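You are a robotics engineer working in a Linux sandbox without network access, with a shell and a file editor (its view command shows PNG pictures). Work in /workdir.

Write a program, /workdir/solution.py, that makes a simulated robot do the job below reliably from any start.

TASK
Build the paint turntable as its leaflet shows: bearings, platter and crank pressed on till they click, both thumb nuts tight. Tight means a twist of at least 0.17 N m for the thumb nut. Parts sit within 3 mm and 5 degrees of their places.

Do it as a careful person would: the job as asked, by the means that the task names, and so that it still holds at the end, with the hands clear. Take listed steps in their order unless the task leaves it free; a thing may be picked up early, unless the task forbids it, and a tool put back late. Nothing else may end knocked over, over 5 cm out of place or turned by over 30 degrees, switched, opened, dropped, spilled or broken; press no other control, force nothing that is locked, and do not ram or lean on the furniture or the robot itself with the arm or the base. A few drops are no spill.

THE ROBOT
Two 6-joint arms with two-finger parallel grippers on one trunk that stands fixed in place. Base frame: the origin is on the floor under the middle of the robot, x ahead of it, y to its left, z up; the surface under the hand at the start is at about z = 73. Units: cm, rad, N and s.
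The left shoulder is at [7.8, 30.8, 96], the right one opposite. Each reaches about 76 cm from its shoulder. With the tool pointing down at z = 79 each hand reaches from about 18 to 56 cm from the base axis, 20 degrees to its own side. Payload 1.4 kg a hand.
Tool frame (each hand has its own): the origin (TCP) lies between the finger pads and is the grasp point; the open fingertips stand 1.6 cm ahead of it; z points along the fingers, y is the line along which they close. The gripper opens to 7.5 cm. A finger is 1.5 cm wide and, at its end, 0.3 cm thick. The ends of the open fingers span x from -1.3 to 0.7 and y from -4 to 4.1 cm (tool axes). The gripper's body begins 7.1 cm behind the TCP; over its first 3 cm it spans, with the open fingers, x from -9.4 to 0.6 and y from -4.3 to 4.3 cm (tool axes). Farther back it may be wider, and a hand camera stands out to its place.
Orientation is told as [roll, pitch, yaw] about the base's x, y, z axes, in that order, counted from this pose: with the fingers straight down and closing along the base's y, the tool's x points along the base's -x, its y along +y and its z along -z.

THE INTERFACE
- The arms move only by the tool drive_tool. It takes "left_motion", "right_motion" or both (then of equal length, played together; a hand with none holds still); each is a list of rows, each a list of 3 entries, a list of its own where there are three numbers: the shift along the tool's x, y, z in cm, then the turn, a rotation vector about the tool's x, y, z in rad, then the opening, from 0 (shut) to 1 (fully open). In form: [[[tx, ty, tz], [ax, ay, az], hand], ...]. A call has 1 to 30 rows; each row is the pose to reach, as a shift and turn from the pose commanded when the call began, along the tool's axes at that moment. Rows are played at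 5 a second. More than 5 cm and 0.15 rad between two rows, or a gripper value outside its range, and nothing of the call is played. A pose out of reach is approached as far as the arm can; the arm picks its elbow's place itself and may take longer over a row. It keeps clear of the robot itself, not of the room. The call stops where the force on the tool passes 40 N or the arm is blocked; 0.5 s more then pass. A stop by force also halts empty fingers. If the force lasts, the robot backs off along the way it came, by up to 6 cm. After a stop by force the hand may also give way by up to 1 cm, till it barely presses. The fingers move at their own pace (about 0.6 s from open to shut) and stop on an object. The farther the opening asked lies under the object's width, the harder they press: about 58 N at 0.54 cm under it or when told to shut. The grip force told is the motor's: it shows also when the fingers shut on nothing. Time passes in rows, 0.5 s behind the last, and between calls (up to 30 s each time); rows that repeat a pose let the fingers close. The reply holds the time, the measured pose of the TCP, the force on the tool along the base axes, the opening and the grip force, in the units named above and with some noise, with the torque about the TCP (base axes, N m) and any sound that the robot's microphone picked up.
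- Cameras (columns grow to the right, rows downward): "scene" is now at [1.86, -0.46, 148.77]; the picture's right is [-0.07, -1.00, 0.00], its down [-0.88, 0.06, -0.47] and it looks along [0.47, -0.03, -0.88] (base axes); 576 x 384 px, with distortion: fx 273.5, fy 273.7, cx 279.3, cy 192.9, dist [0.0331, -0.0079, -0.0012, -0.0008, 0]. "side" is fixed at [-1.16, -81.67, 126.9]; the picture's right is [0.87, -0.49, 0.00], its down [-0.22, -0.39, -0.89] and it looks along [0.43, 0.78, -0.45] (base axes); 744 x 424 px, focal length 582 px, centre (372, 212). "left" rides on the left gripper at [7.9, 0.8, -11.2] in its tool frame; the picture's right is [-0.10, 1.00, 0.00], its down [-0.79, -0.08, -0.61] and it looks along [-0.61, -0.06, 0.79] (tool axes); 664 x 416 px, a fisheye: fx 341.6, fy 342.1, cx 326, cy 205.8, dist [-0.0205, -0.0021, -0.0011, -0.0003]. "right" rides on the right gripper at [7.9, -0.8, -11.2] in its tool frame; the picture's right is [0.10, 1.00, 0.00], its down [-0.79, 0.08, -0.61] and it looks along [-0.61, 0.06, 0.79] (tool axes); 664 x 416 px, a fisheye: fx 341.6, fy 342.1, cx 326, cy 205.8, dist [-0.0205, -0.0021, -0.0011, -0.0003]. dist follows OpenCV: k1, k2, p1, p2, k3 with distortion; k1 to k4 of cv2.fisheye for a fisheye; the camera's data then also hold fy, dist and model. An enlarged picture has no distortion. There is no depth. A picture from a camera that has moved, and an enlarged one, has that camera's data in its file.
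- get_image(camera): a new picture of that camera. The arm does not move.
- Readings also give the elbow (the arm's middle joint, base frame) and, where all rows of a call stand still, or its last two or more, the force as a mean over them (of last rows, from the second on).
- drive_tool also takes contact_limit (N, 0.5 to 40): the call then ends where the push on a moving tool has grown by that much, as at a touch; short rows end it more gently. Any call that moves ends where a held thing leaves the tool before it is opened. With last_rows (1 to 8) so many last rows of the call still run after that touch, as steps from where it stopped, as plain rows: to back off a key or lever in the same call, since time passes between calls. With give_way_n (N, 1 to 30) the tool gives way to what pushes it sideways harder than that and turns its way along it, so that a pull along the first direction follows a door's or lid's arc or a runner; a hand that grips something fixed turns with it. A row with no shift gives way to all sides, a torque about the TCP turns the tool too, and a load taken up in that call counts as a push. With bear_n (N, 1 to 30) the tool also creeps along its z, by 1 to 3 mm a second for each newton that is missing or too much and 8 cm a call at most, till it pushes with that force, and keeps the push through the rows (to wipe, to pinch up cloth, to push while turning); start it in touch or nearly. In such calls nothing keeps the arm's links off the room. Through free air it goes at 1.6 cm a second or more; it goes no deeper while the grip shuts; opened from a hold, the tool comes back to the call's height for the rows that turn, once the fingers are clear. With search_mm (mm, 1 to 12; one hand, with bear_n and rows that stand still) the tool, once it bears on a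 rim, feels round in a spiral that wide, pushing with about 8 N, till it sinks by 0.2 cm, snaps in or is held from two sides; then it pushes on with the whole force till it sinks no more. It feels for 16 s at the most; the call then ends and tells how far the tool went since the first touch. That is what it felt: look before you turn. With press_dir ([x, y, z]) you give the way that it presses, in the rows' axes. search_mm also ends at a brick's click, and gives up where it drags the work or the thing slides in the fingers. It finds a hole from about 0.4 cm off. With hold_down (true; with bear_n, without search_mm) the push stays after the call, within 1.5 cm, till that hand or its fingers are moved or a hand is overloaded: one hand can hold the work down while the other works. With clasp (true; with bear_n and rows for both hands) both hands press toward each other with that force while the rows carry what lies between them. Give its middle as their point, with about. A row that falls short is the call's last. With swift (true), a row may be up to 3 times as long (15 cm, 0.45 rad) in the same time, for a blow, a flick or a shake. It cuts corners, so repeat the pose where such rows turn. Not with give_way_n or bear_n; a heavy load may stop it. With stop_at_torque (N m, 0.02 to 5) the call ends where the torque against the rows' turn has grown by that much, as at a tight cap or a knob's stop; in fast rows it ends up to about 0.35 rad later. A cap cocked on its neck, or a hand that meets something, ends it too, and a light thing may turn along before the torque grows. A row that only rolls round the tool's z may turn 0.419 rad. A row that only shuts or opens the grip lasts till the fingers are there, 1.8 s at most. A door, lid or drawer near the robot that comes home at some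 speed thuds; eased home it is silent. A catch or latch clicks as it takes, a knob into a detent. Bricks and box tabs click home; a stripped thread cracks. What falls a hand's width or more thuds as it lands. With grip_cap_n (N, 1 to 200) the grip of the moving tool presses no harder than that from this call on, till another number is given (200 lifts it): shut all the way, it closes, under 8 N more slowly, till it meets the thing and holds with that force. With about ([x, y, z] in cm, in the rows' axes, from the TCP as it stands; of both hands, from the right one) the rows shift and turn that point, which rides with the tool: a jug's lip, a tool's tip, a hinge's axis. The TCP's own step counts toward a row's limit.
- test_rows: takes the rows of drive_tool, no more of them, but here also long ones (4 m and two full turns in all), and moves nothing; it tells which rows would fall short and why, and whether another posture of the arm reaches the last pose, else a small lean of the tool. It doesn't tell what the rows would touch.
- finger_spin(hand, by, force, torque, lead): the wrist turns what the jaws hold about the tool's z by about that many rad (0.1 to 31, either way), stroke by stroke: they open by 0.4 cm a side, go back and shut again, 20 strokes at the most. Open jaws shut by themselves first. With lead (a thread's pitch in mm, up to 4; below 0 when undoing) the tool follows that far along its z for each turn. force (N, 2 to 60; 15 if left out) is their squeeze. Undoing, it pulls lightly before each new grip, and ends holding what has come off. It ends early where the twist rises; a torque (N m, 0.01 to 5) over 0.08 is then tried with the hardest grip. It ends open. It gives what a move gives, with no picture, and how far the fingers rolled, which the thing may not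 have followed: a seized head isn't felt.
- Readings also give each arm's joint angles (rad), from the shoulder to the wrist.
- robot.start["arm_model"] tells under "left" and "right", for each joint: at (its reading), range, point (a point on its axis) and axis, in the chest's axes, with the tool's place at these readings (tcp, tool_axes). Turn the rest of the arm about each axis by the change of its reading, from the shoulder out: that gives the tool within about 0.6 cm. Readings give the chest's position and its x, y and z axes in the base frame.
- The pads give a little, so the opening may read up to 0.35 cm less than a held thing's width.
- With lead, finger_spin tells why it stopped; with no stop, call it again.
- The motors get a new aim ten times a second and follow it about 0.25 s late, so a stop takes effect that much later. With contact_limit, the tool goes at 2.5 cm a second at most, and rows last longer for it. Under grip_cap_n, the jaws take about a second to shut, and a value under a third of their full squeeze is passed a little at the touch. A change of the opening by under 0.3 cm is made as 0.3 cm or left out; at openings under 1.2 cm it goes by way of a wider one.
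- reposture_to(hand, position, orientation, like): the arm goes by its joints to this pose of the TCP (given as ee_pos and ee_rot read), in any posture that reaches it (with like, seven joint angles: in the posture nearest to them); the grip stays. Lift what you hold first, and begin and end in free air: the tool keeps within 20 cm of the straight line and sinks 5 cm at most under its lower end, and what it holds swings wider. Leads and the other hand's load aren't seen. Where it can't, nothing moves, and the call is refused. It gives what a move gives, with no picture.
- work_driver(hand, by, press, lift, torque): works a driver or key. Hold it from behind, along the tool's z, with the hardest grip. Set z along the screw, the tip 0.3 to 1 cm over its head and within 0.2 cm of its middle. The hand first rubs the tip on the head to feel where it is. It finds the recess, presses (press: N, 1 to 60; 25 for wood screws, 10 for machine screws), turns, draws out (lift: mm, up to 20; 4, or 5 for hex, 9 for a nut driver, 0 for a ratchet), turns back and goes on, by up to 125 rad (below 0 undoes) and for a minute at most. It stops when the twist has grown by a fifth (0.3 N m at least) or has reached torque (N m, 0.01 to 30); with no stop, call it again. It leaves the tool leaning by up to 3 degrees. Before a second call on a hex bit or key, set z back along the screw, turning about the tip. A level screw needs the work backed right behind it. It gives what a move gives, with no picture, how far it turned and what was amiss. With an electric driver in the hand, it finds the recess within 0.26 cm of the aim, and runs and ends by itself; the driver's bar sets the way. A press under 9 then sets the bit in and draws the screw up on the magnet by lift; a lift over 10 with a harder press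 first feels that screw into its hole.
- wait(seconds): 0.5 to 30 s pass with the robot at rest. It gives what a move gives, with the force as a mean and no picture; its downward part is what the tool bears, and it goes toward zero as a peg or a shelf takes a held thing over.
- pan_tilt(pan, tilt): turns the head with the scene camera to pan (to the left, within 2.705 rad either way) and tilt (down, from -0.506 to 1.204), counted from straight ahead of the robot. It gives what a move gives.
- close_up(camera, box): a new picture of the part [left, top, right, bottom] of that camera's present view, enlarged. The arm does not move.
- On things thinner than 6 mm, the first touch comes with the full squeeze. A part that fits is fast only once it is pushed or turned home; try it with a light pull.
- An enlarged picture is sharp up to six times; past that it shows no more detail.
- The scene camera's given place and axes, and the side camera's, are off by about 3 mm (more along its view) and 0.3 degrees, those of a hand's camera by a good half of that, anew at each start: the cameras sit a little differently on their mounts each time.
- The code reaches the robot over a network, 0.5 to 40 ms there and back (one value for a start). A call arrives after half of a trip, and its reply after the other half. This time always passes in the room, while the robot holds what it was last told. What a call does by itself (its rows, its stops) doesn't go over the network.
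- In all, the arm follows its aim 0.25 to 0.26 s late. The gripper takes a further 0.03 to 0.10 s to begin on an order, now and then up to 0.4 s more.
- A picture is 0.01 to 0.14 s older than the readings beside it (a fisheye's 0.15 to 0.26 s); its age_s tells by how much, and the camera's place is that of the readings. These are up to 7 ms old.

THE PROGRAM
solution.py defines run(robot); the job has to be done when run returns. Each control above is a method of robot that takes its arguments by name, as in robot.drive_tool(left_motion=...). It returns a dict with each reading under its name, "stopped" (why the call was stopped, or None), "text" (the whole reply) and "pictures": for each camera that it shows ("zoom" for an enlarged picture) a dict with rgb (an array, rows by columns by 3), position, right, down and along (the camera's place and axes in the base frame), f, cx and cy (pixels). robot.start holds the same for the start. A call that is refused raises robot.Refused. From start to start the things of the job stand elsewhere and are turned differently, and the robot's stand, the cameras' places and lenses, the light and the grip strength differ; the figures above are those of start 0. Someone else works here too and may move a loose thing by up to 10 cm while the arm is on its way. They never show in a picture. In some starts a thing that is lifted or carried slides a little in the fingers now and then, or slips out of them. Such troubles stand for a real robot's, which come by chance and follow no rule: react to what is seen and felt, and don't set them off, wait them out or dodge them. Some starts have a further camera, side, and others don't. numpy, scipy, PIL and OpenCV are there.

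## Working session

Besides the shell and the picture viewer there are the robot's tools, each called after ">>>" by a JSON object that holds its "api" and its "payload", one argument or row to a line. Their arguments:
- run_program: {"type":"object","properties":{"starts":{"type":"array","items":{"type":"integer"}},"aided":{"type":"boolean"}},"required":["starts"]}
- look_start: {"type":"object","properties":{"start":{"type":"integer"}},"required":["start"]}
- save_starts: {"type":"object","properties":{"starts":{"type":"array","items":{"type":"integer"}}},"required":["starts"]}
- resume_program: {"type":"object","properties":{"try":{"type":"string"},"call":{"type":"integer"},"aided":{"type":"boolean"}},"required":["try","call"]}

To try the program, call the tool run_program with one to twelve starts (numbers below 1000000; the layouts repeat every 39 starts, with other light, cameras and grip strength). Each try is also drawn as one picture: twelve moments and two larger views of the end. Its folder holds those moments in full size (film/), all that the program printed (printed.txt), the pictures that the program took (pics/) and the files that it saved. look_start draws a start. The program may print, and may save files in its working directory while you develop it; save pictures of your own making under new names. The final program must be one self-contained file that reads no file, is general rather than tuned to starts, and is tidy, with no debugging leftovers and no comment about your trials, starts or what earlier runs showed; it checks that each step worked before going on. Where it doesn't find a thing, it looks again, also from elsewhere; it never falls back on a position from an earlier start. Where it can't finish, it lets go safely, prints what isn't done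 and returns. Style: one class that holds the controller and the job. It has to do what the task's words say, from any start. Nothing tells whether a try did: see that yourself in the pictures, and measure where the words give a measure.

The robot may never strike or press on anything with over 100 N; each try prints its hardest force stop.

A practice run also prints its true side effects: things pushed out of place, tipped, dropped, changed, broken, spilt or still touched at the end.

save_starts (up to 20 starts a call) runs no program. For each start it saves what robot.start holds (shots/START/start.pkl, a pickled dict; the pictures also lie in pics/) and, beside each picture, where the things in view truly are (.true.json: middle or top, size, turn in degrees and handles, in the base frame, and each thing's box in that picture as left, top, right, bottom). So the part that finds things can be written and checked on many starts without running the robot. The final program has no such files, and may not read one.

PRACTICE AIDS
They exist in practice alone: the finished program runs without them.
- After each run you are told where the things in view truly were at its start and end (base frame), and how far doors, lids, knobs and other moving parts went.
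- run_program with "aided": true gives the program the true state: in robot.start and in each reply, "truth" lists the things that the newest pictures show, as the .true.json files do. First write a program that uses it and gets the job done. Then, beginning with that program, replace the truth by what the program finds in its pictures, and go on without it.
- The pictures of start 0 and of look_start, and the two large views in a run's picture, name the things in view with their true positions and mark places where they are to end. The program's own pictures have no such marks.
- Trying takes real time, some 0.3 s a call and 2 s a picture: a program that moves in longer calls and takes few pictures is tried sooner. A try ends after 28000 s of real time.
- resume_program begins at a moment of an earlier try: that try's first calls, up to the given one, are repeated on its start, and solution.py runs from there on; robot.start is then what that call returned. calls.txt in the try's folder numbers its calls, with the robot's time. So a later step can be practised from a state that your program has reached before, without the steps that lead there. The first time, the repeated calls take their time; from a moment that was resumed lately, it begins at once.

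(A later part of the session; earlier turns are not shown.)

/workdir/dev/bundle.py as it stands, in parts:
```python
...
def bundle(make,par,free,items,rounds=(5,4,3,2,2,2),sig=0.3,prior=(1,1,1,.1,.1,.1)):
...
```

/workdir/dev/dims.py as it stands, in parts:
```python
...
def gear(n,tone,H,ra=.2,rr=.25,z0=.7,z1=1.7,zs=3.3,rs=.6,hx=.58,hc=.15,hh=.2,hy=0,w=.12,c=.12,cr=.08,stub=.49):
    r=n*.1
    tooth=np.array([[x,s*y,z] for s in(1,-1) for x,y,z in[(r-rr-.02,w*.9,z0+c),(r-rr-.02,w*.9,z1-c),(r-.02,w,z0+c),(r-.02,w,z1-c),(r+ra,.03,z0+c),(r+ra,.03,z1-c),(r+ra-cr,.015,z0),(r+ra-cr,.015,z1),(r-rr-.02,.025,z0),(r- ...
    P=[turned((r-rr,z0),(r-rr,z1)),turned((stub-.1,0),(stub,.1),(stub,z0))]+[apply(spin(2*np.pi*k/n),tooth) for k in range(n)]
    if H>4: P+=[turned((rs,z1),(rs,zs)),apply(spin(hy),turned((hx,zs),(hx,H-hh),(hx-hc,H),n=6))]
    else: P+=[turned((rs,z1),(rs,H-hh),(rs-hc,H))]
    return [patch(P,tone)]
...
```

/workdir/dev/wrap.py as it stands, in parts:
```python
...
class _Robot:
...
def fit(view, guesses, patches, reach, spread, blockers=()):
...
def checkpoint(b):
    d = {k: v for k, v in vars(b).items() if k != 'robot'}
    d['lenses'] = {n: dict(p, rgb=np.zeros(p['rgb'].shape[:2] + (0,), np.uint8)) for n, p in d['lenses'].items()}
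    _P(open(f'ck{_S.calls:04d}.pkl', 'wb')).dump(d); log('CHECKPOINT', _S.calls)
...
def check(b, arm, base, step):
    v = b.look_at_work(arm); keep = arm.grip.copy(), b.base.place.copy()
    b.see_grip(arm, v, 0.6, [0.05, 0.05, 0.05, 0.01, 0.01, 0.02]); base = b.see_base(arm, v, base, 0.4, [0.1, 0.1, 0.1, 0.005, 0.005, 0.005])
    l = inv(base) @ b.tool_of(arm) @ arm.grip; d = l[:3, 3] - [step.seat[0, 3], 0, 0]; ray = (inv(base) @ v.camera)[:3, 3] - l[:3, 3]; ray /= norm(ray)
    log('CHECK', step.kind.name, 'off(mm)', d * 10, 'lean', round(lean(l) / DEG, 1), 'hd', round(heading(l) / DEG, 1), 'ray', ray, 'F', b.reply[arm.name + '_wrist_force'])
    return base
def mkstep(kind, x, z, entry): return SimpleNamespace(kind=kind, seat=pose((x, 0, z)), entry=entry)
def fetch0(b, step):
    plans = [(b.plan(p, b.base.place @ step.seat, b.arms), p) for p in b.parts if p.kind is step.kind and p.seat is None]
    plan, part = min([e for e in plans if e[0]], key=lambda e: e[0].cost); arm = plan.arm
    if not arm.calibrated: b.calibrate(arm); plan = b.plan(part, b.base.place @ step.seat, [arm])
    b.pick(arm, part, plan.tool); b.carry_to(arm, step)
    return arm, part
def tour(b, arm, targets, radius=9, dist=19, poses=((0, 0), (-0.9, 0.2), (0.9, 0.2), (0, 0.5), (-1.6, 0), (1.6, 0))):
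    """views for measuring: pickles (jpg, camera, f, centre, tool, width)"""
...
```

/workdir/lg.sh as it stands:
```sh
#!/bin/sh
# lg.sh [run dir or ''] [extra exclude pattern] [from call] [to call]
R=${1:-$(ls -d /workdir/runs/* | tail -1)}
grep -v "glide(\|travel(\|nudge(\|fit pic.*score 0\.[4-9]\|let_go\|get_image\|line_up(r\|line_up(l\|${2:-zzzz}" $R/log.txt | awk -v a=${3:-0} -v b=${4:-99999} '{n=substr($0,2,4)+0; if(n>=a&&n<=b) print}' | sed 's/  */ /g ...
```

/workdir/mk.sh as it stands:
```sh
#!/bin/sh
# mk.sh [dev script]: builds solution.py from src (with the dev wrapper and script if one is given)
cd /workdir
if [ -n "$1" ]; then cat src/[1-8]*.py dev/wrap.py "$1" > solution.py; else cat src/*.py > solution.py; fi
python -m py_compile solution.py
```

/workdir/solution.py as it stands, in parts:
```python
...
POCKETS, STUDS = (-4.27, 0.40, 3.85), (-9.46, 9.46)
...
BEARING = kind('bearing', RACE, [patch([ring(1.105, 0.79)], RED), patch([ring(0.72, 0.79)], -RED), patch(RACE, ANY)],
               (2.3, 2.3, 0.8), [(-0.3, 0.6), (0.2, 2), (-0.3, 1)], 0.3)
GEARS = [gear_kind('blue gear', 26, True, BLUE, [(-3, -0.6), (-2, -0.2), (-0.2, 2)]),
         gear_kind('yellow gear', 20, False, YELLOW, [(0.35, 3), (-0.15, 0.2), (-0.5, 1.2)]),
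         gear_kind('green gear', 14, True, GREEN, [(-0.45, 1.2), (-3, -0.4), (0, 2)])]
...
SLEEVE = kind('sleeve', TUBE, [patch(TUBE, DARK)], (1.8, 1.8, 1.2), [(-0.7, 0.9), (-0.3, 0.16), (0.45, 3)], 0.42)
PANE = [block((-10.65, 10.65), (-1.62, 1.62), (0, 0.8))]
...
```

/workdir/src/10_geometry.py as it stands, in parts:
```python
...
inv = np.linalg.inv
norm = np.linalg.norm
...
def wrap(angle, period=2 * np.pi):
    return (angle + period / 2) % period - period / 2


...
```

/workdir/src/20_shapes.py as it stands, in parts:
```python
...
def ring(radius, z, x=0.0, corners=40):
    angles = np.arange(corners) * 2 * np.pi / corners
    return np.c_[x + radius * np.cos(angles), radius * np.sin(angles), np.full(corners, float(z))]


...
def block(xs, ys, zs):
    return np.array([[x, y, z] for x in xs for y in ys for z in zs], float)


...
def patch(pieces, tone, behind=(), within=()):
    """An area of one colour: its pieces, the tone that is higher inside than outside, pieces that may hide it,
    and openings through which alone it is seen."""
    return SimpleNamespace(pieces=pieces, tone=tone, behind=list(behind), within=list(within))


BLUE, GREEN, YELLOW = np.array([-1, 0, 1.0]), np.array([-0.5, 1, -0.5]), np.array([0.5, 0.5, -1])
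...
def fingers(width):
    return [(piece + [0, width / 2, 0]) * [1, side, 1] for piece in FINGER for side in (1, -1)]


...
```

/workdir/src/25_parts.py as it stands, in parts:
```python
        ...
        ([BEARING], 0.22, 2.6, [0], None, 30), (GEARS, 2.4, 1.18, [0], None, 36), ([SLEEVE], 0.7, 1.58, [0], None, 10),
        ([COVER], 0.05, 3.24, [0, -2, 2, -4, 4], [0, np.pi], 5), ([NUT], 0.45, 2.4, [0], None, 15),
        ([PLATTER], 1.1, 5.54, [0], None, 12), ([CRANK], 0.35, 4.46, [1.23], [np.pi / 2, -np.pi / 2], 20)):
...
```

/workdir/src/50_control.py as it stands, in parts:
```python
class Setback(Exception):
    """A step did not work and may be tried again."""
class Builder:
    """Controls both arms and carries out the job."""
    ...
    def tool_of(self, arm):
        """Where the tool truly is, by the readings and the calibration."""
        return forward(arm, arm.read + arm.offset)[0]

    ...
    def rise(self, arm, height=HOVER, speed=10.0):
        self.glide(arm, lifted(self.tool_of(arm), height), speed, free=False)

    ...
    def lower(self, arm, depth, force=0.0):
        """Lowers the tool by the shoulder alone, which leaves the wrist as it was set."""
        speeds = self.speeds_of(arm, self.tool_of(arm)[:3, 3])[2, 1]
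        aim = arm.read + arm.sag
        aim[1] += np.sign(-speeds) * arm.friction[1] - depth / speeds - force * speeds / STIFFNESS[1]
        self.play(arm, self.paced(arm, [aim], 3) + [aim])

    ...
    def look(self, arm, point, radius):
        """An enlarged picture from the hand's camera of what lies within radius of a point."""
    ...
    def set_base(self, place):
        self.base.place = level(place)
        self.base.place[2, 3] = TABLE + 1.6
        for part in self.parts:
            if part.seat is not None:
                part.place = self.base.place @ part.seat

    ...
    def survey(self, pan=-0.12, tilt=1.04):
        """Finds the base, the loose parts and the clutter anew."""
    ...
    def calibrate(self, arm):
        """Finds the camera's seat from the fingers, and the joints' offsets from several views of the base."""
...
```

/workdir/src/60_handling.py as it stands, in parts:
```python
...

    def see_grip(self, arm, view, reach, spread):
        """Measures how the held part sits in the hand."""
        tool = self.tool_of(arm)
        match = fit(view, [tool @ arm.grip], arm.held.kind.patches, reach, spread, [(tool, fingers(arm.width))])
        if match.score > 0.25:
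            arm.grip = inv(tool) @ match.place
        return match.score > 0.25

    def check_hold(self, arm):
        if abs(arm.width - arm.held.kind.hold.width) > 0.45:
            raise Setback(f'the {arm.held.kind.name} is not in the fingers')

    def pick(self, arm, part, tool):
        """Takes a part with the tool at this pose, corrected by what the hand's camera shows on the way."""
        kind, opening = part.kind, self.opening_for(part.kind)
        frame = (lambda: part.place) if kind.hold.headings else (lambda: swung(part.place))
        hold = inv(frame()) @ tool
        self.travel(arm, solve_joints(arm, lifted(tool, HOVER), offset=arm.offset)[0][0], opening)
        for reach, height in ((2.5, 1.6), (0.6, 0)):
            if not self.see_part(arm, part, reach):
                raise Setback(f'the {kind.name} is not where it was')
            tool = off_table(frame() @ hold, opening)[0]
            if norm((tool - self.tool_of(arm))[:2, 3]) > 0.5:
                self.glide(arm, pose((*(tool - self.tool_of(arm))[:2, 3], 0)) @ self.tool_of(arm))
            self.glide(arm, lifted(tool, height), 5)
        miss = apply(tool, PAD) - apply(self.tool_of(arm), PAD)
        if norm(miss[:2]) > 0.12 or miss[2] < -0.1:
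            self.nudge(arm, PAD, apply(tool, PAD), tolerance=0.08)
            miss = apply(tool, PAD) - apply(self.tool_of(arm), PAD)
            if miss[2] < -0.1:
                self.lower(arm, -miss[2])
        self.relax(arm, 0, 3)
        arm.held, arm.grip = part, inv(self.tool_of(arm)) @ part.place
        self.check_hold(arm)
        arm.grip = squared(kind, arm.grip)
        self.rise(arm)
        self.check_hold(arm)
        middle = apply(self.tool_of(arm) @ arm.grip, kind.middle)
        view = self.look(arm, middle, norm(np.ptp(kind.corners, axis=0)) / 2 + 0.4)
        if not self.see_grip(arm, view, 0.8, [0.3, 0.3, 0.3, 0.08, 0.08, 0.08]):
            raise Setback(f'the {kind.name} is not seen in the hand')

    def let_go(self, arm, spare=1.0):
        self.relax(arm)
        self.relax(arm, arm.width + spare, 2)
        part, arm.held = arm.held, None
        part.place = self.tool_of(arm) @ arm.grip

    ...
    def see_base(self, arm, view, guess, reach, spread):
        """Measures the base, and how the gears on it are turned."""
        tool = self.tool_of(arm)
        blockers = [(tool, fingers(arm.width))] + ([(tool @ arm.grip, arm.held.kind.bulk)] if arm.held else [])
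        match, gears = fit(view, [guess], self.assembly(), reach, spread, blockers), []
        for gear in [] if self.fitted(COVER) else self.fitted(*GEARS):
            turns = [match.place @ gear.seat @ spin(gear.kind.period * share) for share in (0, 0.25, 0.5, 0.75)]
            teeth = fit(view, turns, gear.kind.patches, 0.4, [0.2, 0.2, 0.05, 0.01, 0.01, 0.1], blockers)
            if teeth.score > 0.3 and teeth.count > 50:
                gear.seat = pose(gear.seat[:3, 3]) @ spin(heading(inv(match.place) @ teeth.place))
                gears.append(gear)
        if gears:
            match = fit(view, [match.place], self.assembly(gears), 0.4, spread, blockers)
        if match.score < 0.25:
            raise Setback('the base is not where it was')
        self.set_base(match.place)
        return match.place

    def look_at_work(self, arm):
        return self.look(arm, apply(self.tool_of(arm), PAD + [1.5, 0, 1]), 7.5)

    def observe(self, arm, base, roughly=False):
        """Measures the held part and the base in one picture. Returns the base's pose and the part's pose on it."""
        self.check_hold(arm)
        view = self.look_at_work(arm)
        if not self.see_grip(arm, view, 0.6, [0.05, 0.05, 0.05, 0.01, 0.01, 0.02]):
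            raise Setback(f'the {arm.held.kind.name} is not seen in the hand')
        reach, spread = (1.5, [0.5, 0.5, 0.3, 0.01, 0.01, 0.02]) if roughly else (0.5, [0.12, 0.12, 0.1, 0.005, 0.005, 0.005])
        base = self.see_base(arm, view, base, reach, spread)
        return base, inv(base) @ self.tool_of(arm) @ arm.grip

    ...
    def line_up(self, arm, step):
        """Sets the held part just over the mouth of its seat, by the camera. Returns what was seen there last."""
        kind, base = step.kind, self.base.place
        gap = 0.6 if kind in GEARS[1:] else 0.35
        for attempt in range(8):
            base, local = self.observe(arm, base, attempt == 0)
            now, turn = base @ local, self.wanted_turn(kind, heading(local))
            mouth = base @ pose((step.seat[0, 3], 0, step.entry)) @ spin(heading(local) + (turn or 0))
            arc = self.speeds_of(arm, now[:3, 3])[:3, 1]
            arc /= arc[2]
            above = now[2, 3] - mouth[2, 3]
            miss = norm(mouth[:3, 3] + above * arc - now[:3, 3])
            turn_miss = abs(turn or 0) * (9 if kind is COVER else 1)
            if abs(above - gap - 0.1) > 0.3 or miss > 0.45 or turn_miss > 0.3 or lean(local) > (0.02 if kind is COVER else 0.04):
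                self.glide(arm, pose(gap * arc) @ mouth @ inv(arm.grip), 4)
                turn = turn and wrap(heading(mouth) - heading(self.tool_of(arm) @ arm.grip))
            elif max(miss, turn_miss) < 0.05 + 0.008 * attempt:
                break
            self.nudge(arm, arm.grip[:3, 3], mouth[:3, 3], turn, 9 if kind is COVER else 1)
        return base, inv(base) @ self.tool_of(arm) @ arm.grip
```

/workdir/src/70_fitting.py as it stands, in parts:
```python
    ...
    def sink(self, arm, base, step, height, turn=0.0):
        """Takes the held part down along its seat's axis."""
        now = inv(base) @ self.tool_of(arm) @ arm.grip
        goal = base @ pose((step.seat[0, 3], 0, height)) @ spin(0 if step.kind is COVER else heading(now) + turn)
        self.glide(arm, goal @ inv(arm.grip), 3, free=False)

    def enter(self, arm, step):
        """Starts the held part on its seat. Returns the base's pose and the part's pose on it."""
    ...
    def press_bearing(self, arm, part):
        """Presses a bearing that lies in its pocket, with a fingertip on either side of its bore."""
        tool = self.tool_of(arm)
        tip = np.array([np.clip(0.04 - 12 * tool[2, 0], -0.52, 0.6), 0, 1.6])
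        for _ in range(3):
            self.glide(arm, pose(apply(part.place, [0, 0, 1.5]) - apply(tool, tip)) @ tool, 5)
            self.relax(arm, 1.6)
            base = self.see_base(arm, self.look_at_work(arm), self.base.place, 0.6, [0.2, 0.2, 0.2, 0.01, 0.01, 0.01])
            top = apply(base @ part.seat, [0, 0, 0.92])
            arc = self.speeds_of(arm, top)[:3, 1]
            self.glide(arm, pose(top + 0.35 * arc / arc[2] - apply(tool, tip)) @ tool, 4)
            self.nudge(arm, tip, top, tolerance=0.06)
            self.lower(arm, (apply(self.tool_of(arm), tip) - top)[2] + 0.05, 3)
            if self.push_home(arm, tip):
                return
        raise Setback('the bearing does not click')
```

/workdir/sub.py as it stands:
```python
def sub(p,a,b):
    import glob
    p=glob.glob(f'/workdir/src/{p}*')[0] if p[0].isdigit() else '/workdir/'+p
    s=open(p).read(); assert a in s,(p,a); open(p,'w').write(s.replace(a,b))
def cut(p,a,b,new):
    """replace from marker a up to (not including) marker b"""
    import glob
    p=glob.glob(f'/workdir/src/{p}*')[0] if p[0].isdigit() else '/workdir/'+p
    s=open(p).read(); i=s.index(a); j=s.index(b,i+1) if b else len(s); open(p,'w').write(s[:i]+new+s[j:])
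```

View /workdir/pics/m.png

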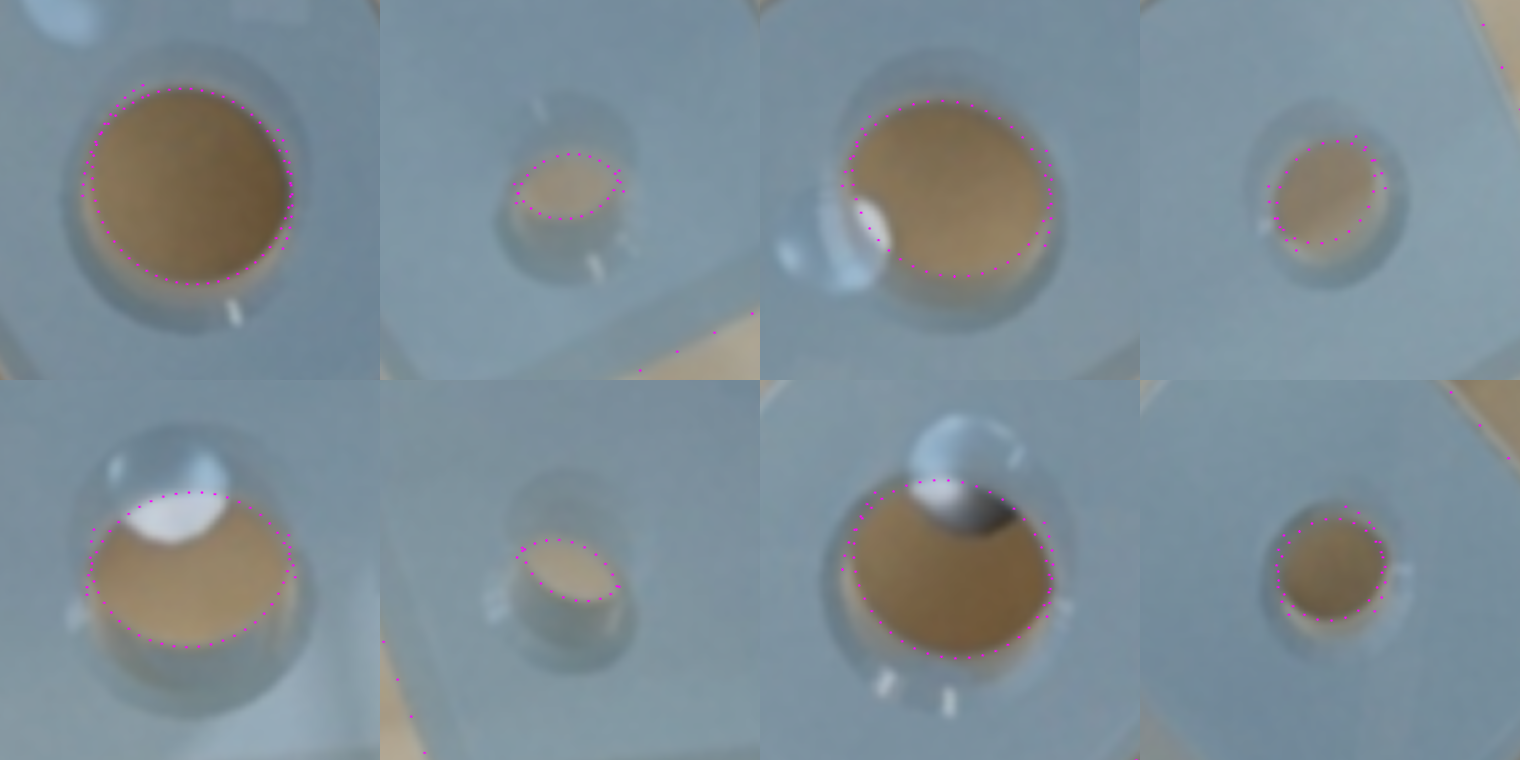

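```bash
cd /workdir
cat > /tmp/e.py <<'EOF'
from sub import *
cut('25','PANE = ','KNOB = ','''PANE = [block((-10.65, 10.65), (-1.59, 1.59), (0, 0.8))]
BORES = [[ring(0.645, z, x) for x in POCKETS] + [ring(0.34, z, x) for x in STUDS] for z in (0.19, 0.66)]
COVER = kind('cover', PANE, [patch(PANE, BLUE), patch(BORES[0], -BLUE, within=BORES[1]), patch(BORES[1], -BLUE, within=BORES[0])],
             (21.3, 3.4, 1.8), [(-0.6, -0.15), (-0.4, -0.15), (-0.4, 0.4)], 0.25, 2 * np.pi)
''')
sub('25',"([COVER], 0.05, 3.24,","([COVER], 0.05, 3.2,")
cut('60','    def see_grip(','    def check_hold','''    def see_grip(self, arm, view, slack):
        """Measures how the held part sits in the hand; slack, up to 1, is how much of a slide to allow for."""
        tool, kind = self.tool_of(arm), arm.held.kind
        spread = np.array([0.3, 0.1, 0.3, 0.005, 0.05, 0.01] if kind is COVER else [0.3, 0.3, 0.3, 0.06, 0.06, 0.08])
        match = fit(view, [tool @ arm.grip], kind.patches, 0.4 + 0.6 * slack, slack * spread, [(tool, fingers(arm.width))])
        if match.score < 0.2:
            raise Setback(f'the {kind.name} is not seen in the hand')
        arm.grip = inv(tool) @ match.place

''')
cut('60','        view = self.look(arm, middle, norm(np.ptp(kind.corners, axis=0)) / 2 + 0.4)','    def let_go','''        self.see_grip(arm, self.look(arm, middle, norm(np.ptp(kind.corners, axis=0)) / 2 + 0.4), 1)

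''')
sub('60',"""        if not self.see_grip(arm, view, 0.6, [0.05, 0.05, 0.05, 0.01, 0.01, 0.02]):
            raise Setback(f'the {arm.held.kind.name} is not seen in the hand')
""","""        self.see_grip(arm, view, 0.6 if roughly else 0.2)
""")
sub('60',"[1.5, 0, 1]), 7.5)","[1.5, 0, 1]), 12 if arm.held and arm.held.kind is COVER else 7.5)")
sub('60',"""            turns = [match.place @ gear.seat""","""            if norm(gear.place[:2, 3] - tool[:2, 3]) > 9:
                continue
            turns = [match.place @ gear.seat""")
sub('60',"gap = 0.6 if kind in GEARS[1:] else 0.35","gap = 0.55 if kind in GEARS[1:] + [COVER] else 0.35")
sub('70',"[0, 0, 0.92]","[0, 0, 0.9]")
sub('dev/wrap.py',"b.see_grip(arm, v, 0.6, [0.05, 0.05, 0.05, 0.01, 0.01, 0.02])","b.see_grip(arm, v, 0.2)")
EOF
python /tmp/e.py
cat > dev/x3.py <<'EOF'
def run(robot):
    b = Builder(_Robot(robot)); b.survey()
    for arm in b.arms[::-1]: b.calibrate(arm)
    checkpoint(b)
    try:
      for step in [mkstep(BEARING, x, -0.5, -0.07) for x in POCKETS] + [mkstep(k, x, -0.5, 0.22) for k, x in zip(GEARS, POCKETS)] + [mkstep(SLEEVE, x, 0, 3.8) for x in STUDS] + [mkstep(COVER, 0, 2.0, 3.95)]:
        arm, part = fetch0(b, step); checkpoint(b)
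        if step.kind is BEARING:
            base, local = b.line_up(arm, step); b.lower(arm, local[2, 3] + 0.2, 1)
        else:
            base, local = b.enter(arm, step); b.sink(arm, base, step, step.seat[2, 3] - 0.1)
        check(b, arm, base, step)
        b.let_go(arm); part.seat = step.seat; b.set_base(b.base.place)
        if step.kind is BEARING: b.rise(arm, 1.2); b.press_bearing(arm, part)
        b.rise(arm); checkpoint(b)
    except Setback as e: print(e)
EOF
./mk.sh dev/x3.py
```

```text
(no output)
```

>>> {"api": "run_program", "payload": {
  "starts": [12]
}}

```text
start 12: the program ran to its end; ended at 177 s after 145 calls; force stops 0; side effects: none; picture: runs/027_start12/film.png
truly, at the start (base frame, cm): turntable base middle [36.6, -10.3, 75.8], turned -84.0 degrees; blue gear middle [52.0, -9.0, 76.0], turned -90.0 degrees; yellow gear middle [47.4, -27.5, 74.7], turned -9.0 degrees; green gear middle [37.5, -27.9, 75.3], turned 158.0 degrees; spacer sleeve middle [51.9, 18.3, 74.0], turned 34.0 degrees; spacer sleeve middle [59.4, 4.9, 74.0], turned -28.0 degrees; clear cover middle [26.9, -8.5, 74.6], turned -89.0 degrees; ball bearing middle [33.9, 11.6, 73.4], turned 151.0 degrees; ball bearing middle [21.7, 7.3, 73.4], turned -113.0 degrees; ball bearing middle [21.2, -2.5, 73.4], turned -124.0 degrees; thumb nut middle [28.0, 10.8, 73.7], turned 15.0 degrees; thumb nut middle [43.5, -17.4, 73.7], turned 87.0 degrees; white platter middle [46.8, 10.8, 74.0], turned 134.0 degrees; red crank middle [46.1, 2.3, 73.9], turned -174.0 degrees; blue pipe middle [31.5, -38.5, 78.1], turned 90.0 degrees; white pipe middle [36.5, -38.5, 78.1], turned 90.0 degrees
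truly, at the end (base frame, cm): turntable base middle [36.6, -10.3, 75.8], turned -84.0 degrees; blue gear middle [52.0, -9.0, 76.0], turned -90.0 degrees; yellow gear middle [47.4, -27.5, 74.7], turned -9.0 degrees; green gear middle [37.5, -27.9, 75.3], turned 158.0 degrees; spacer sleeve middle [51.9, 18.3, 74.0], turned 34.0 degrees; spacer sleeve middle [59.4, 4.9, 74.0], turned -28.0 degrees; clear cover middle [26.9, -8.5, 74.6], turned -89.0 degrees; ball bearing middle [36.2, -6.0, 74.5], turned 68.0 degrees; ball bearing middle [36.7, -10.6, 74.5], turned -67.0 degrees; ball bearing middle [37.0, -14.1, 74.5], turned -116.0 degrees; thumb nut middle [28.0, 10.8, 73.7], turned 15.0 degrees; thumb nut middle [43.5, -17.4, 73.7], turned 87.0 degrees; white platter middle [46.8, 10.8, 74.0], turned 134.0 degrees; red crank middle [46.1, 2.3, 73.9], turned -174.0 degrees; leaflet middle [73.1, -8.0, 86.3], turned -90.0 degrees; orange pipe middle [46.5, -38.5, 78.1], turned 90.0 degrees
the blue gear is not where it was
```

```bash
cd /workdir; ./lg.sh "" "plan(\|pick\|carry_to\|enter(\|push\|press_b\|lower(\|sink(\|observe(.*, \(True\|False\))" | tail -n +3
```

```text
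[9 7.7] calibrate(left)
[12 18.3] fit pic12 score 0.33 n 518 d(mm) [28.04 -6.64 7.94] (deg) [2.4 -6.05 -0.66] at [36.01 -12.66 75.39] lean 6.5
[14 21.2] fit pic14 score 0.39 n 517 d(mm) [4.35 -1.35 1.26] (deg) [-0.15 -0.69 -0.49] at [35.8 -9.69 74.73] lean 0.7
[16 23.9] fit pic16 score 0.25 n 566 d(mm) [-3.27 4.11 5.01] (deg) [-0.17 -1.94 1.41] at [36.23 -8.9 75.1 ] lean 1.9
[18 26.6] =calibrate offset [-1.02 0.89 0.28 3.81 1.88 -0.24] mount [7.92 0.87 -11.18] origin [0.77 -0.34 0.13] base [36.39 -9.81 74.6 ] -83.7 fr [0.4 1.48 1.09 0.92 0.61
[18 26.6] calibrate(right)
[28 45.2] =calibrate offset [0.23 -0.06 0.77 1.99 1.21 -1.24] mount [8.19 -0.9 -11.39] origin [0.66 0.45 -0.02] base [36.39 -9.81 74.6 ] -83.7 fr [0.32 1.22 0.89 0.77 0.6
[28 45.2] CHECKPOINT 28
[40 62.7] CHECKPOINT 40
[49 69.3] CHECK bearing off(mm) [0.45 -0.28 -1.26] lean 1.0 hd 0.6 ray [0.08 -0.71 0.7 ] F [-1.4, -1.3, 4.1]
[62 85.4] > drive_tool None heard: snap
[65 89.8] CHECKPOINT 65
[75 104.0] CHECKPOINT 75
[88 114.4] CHECK bearing off(mm) [-0.22 -1.09 -1.87] lean 1.6 hd 129.4 ray [0.04 -0.28 0.96] F [-3.0, -1.9, 2.5]
[98 126.0] > drive_tool None heard: snap
[101 130.2] CHECKPOINT 101
[110 140.1] fit pic110 score 0.34 n 477 d(mm) [1.59 0.1 0.91] (deg) [0.26 0.3 -0.14] at [20.42 -2.32 78.6 ] lean 1.3
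[111 142.4] CHECKPOINT 111
[125 153.7] CHECK bearing off(mm) [-0.31 0.22 -0.34] lean 1.1 hd 91.0 ray [0.06 -0.28 0.96] F [-3.8, -2.4, 3.5]
[137 167.9] > drive_tool None heard: snap
[140 172.1] CHECKPOINT 140
[145 177.4] fit pic145 score 0.04 n 343 d(mm) [-2.2 3.83 1.12] (deg) [-1.44 0.73 -1.71] at [52.32 -8.17 74.23] lean 1.7
```

```bash
cd /workdir && ls && wc -l src/*.py dev/wrap.py dev/x3.py
```

```text
__pycache__
dev
lg.sh
mk.sh
mont.py
pics
runs
sheet.py
shots
solution.py
src
start0
sub.py
summ.py
summ2.py
  162 src/10_geometry.py
   59 src/20_shapes.py
   75 src/25_parts.py
  211 src/30_vision.py
  159 src/35_survey.py
   99 src/40_planning.py
  270 src/50_control.py
  181 src/60_handling.py
   54 src/70_fitting.py
  127 dev/wrap.py
   16 dev/x3.py
 1413 total
```

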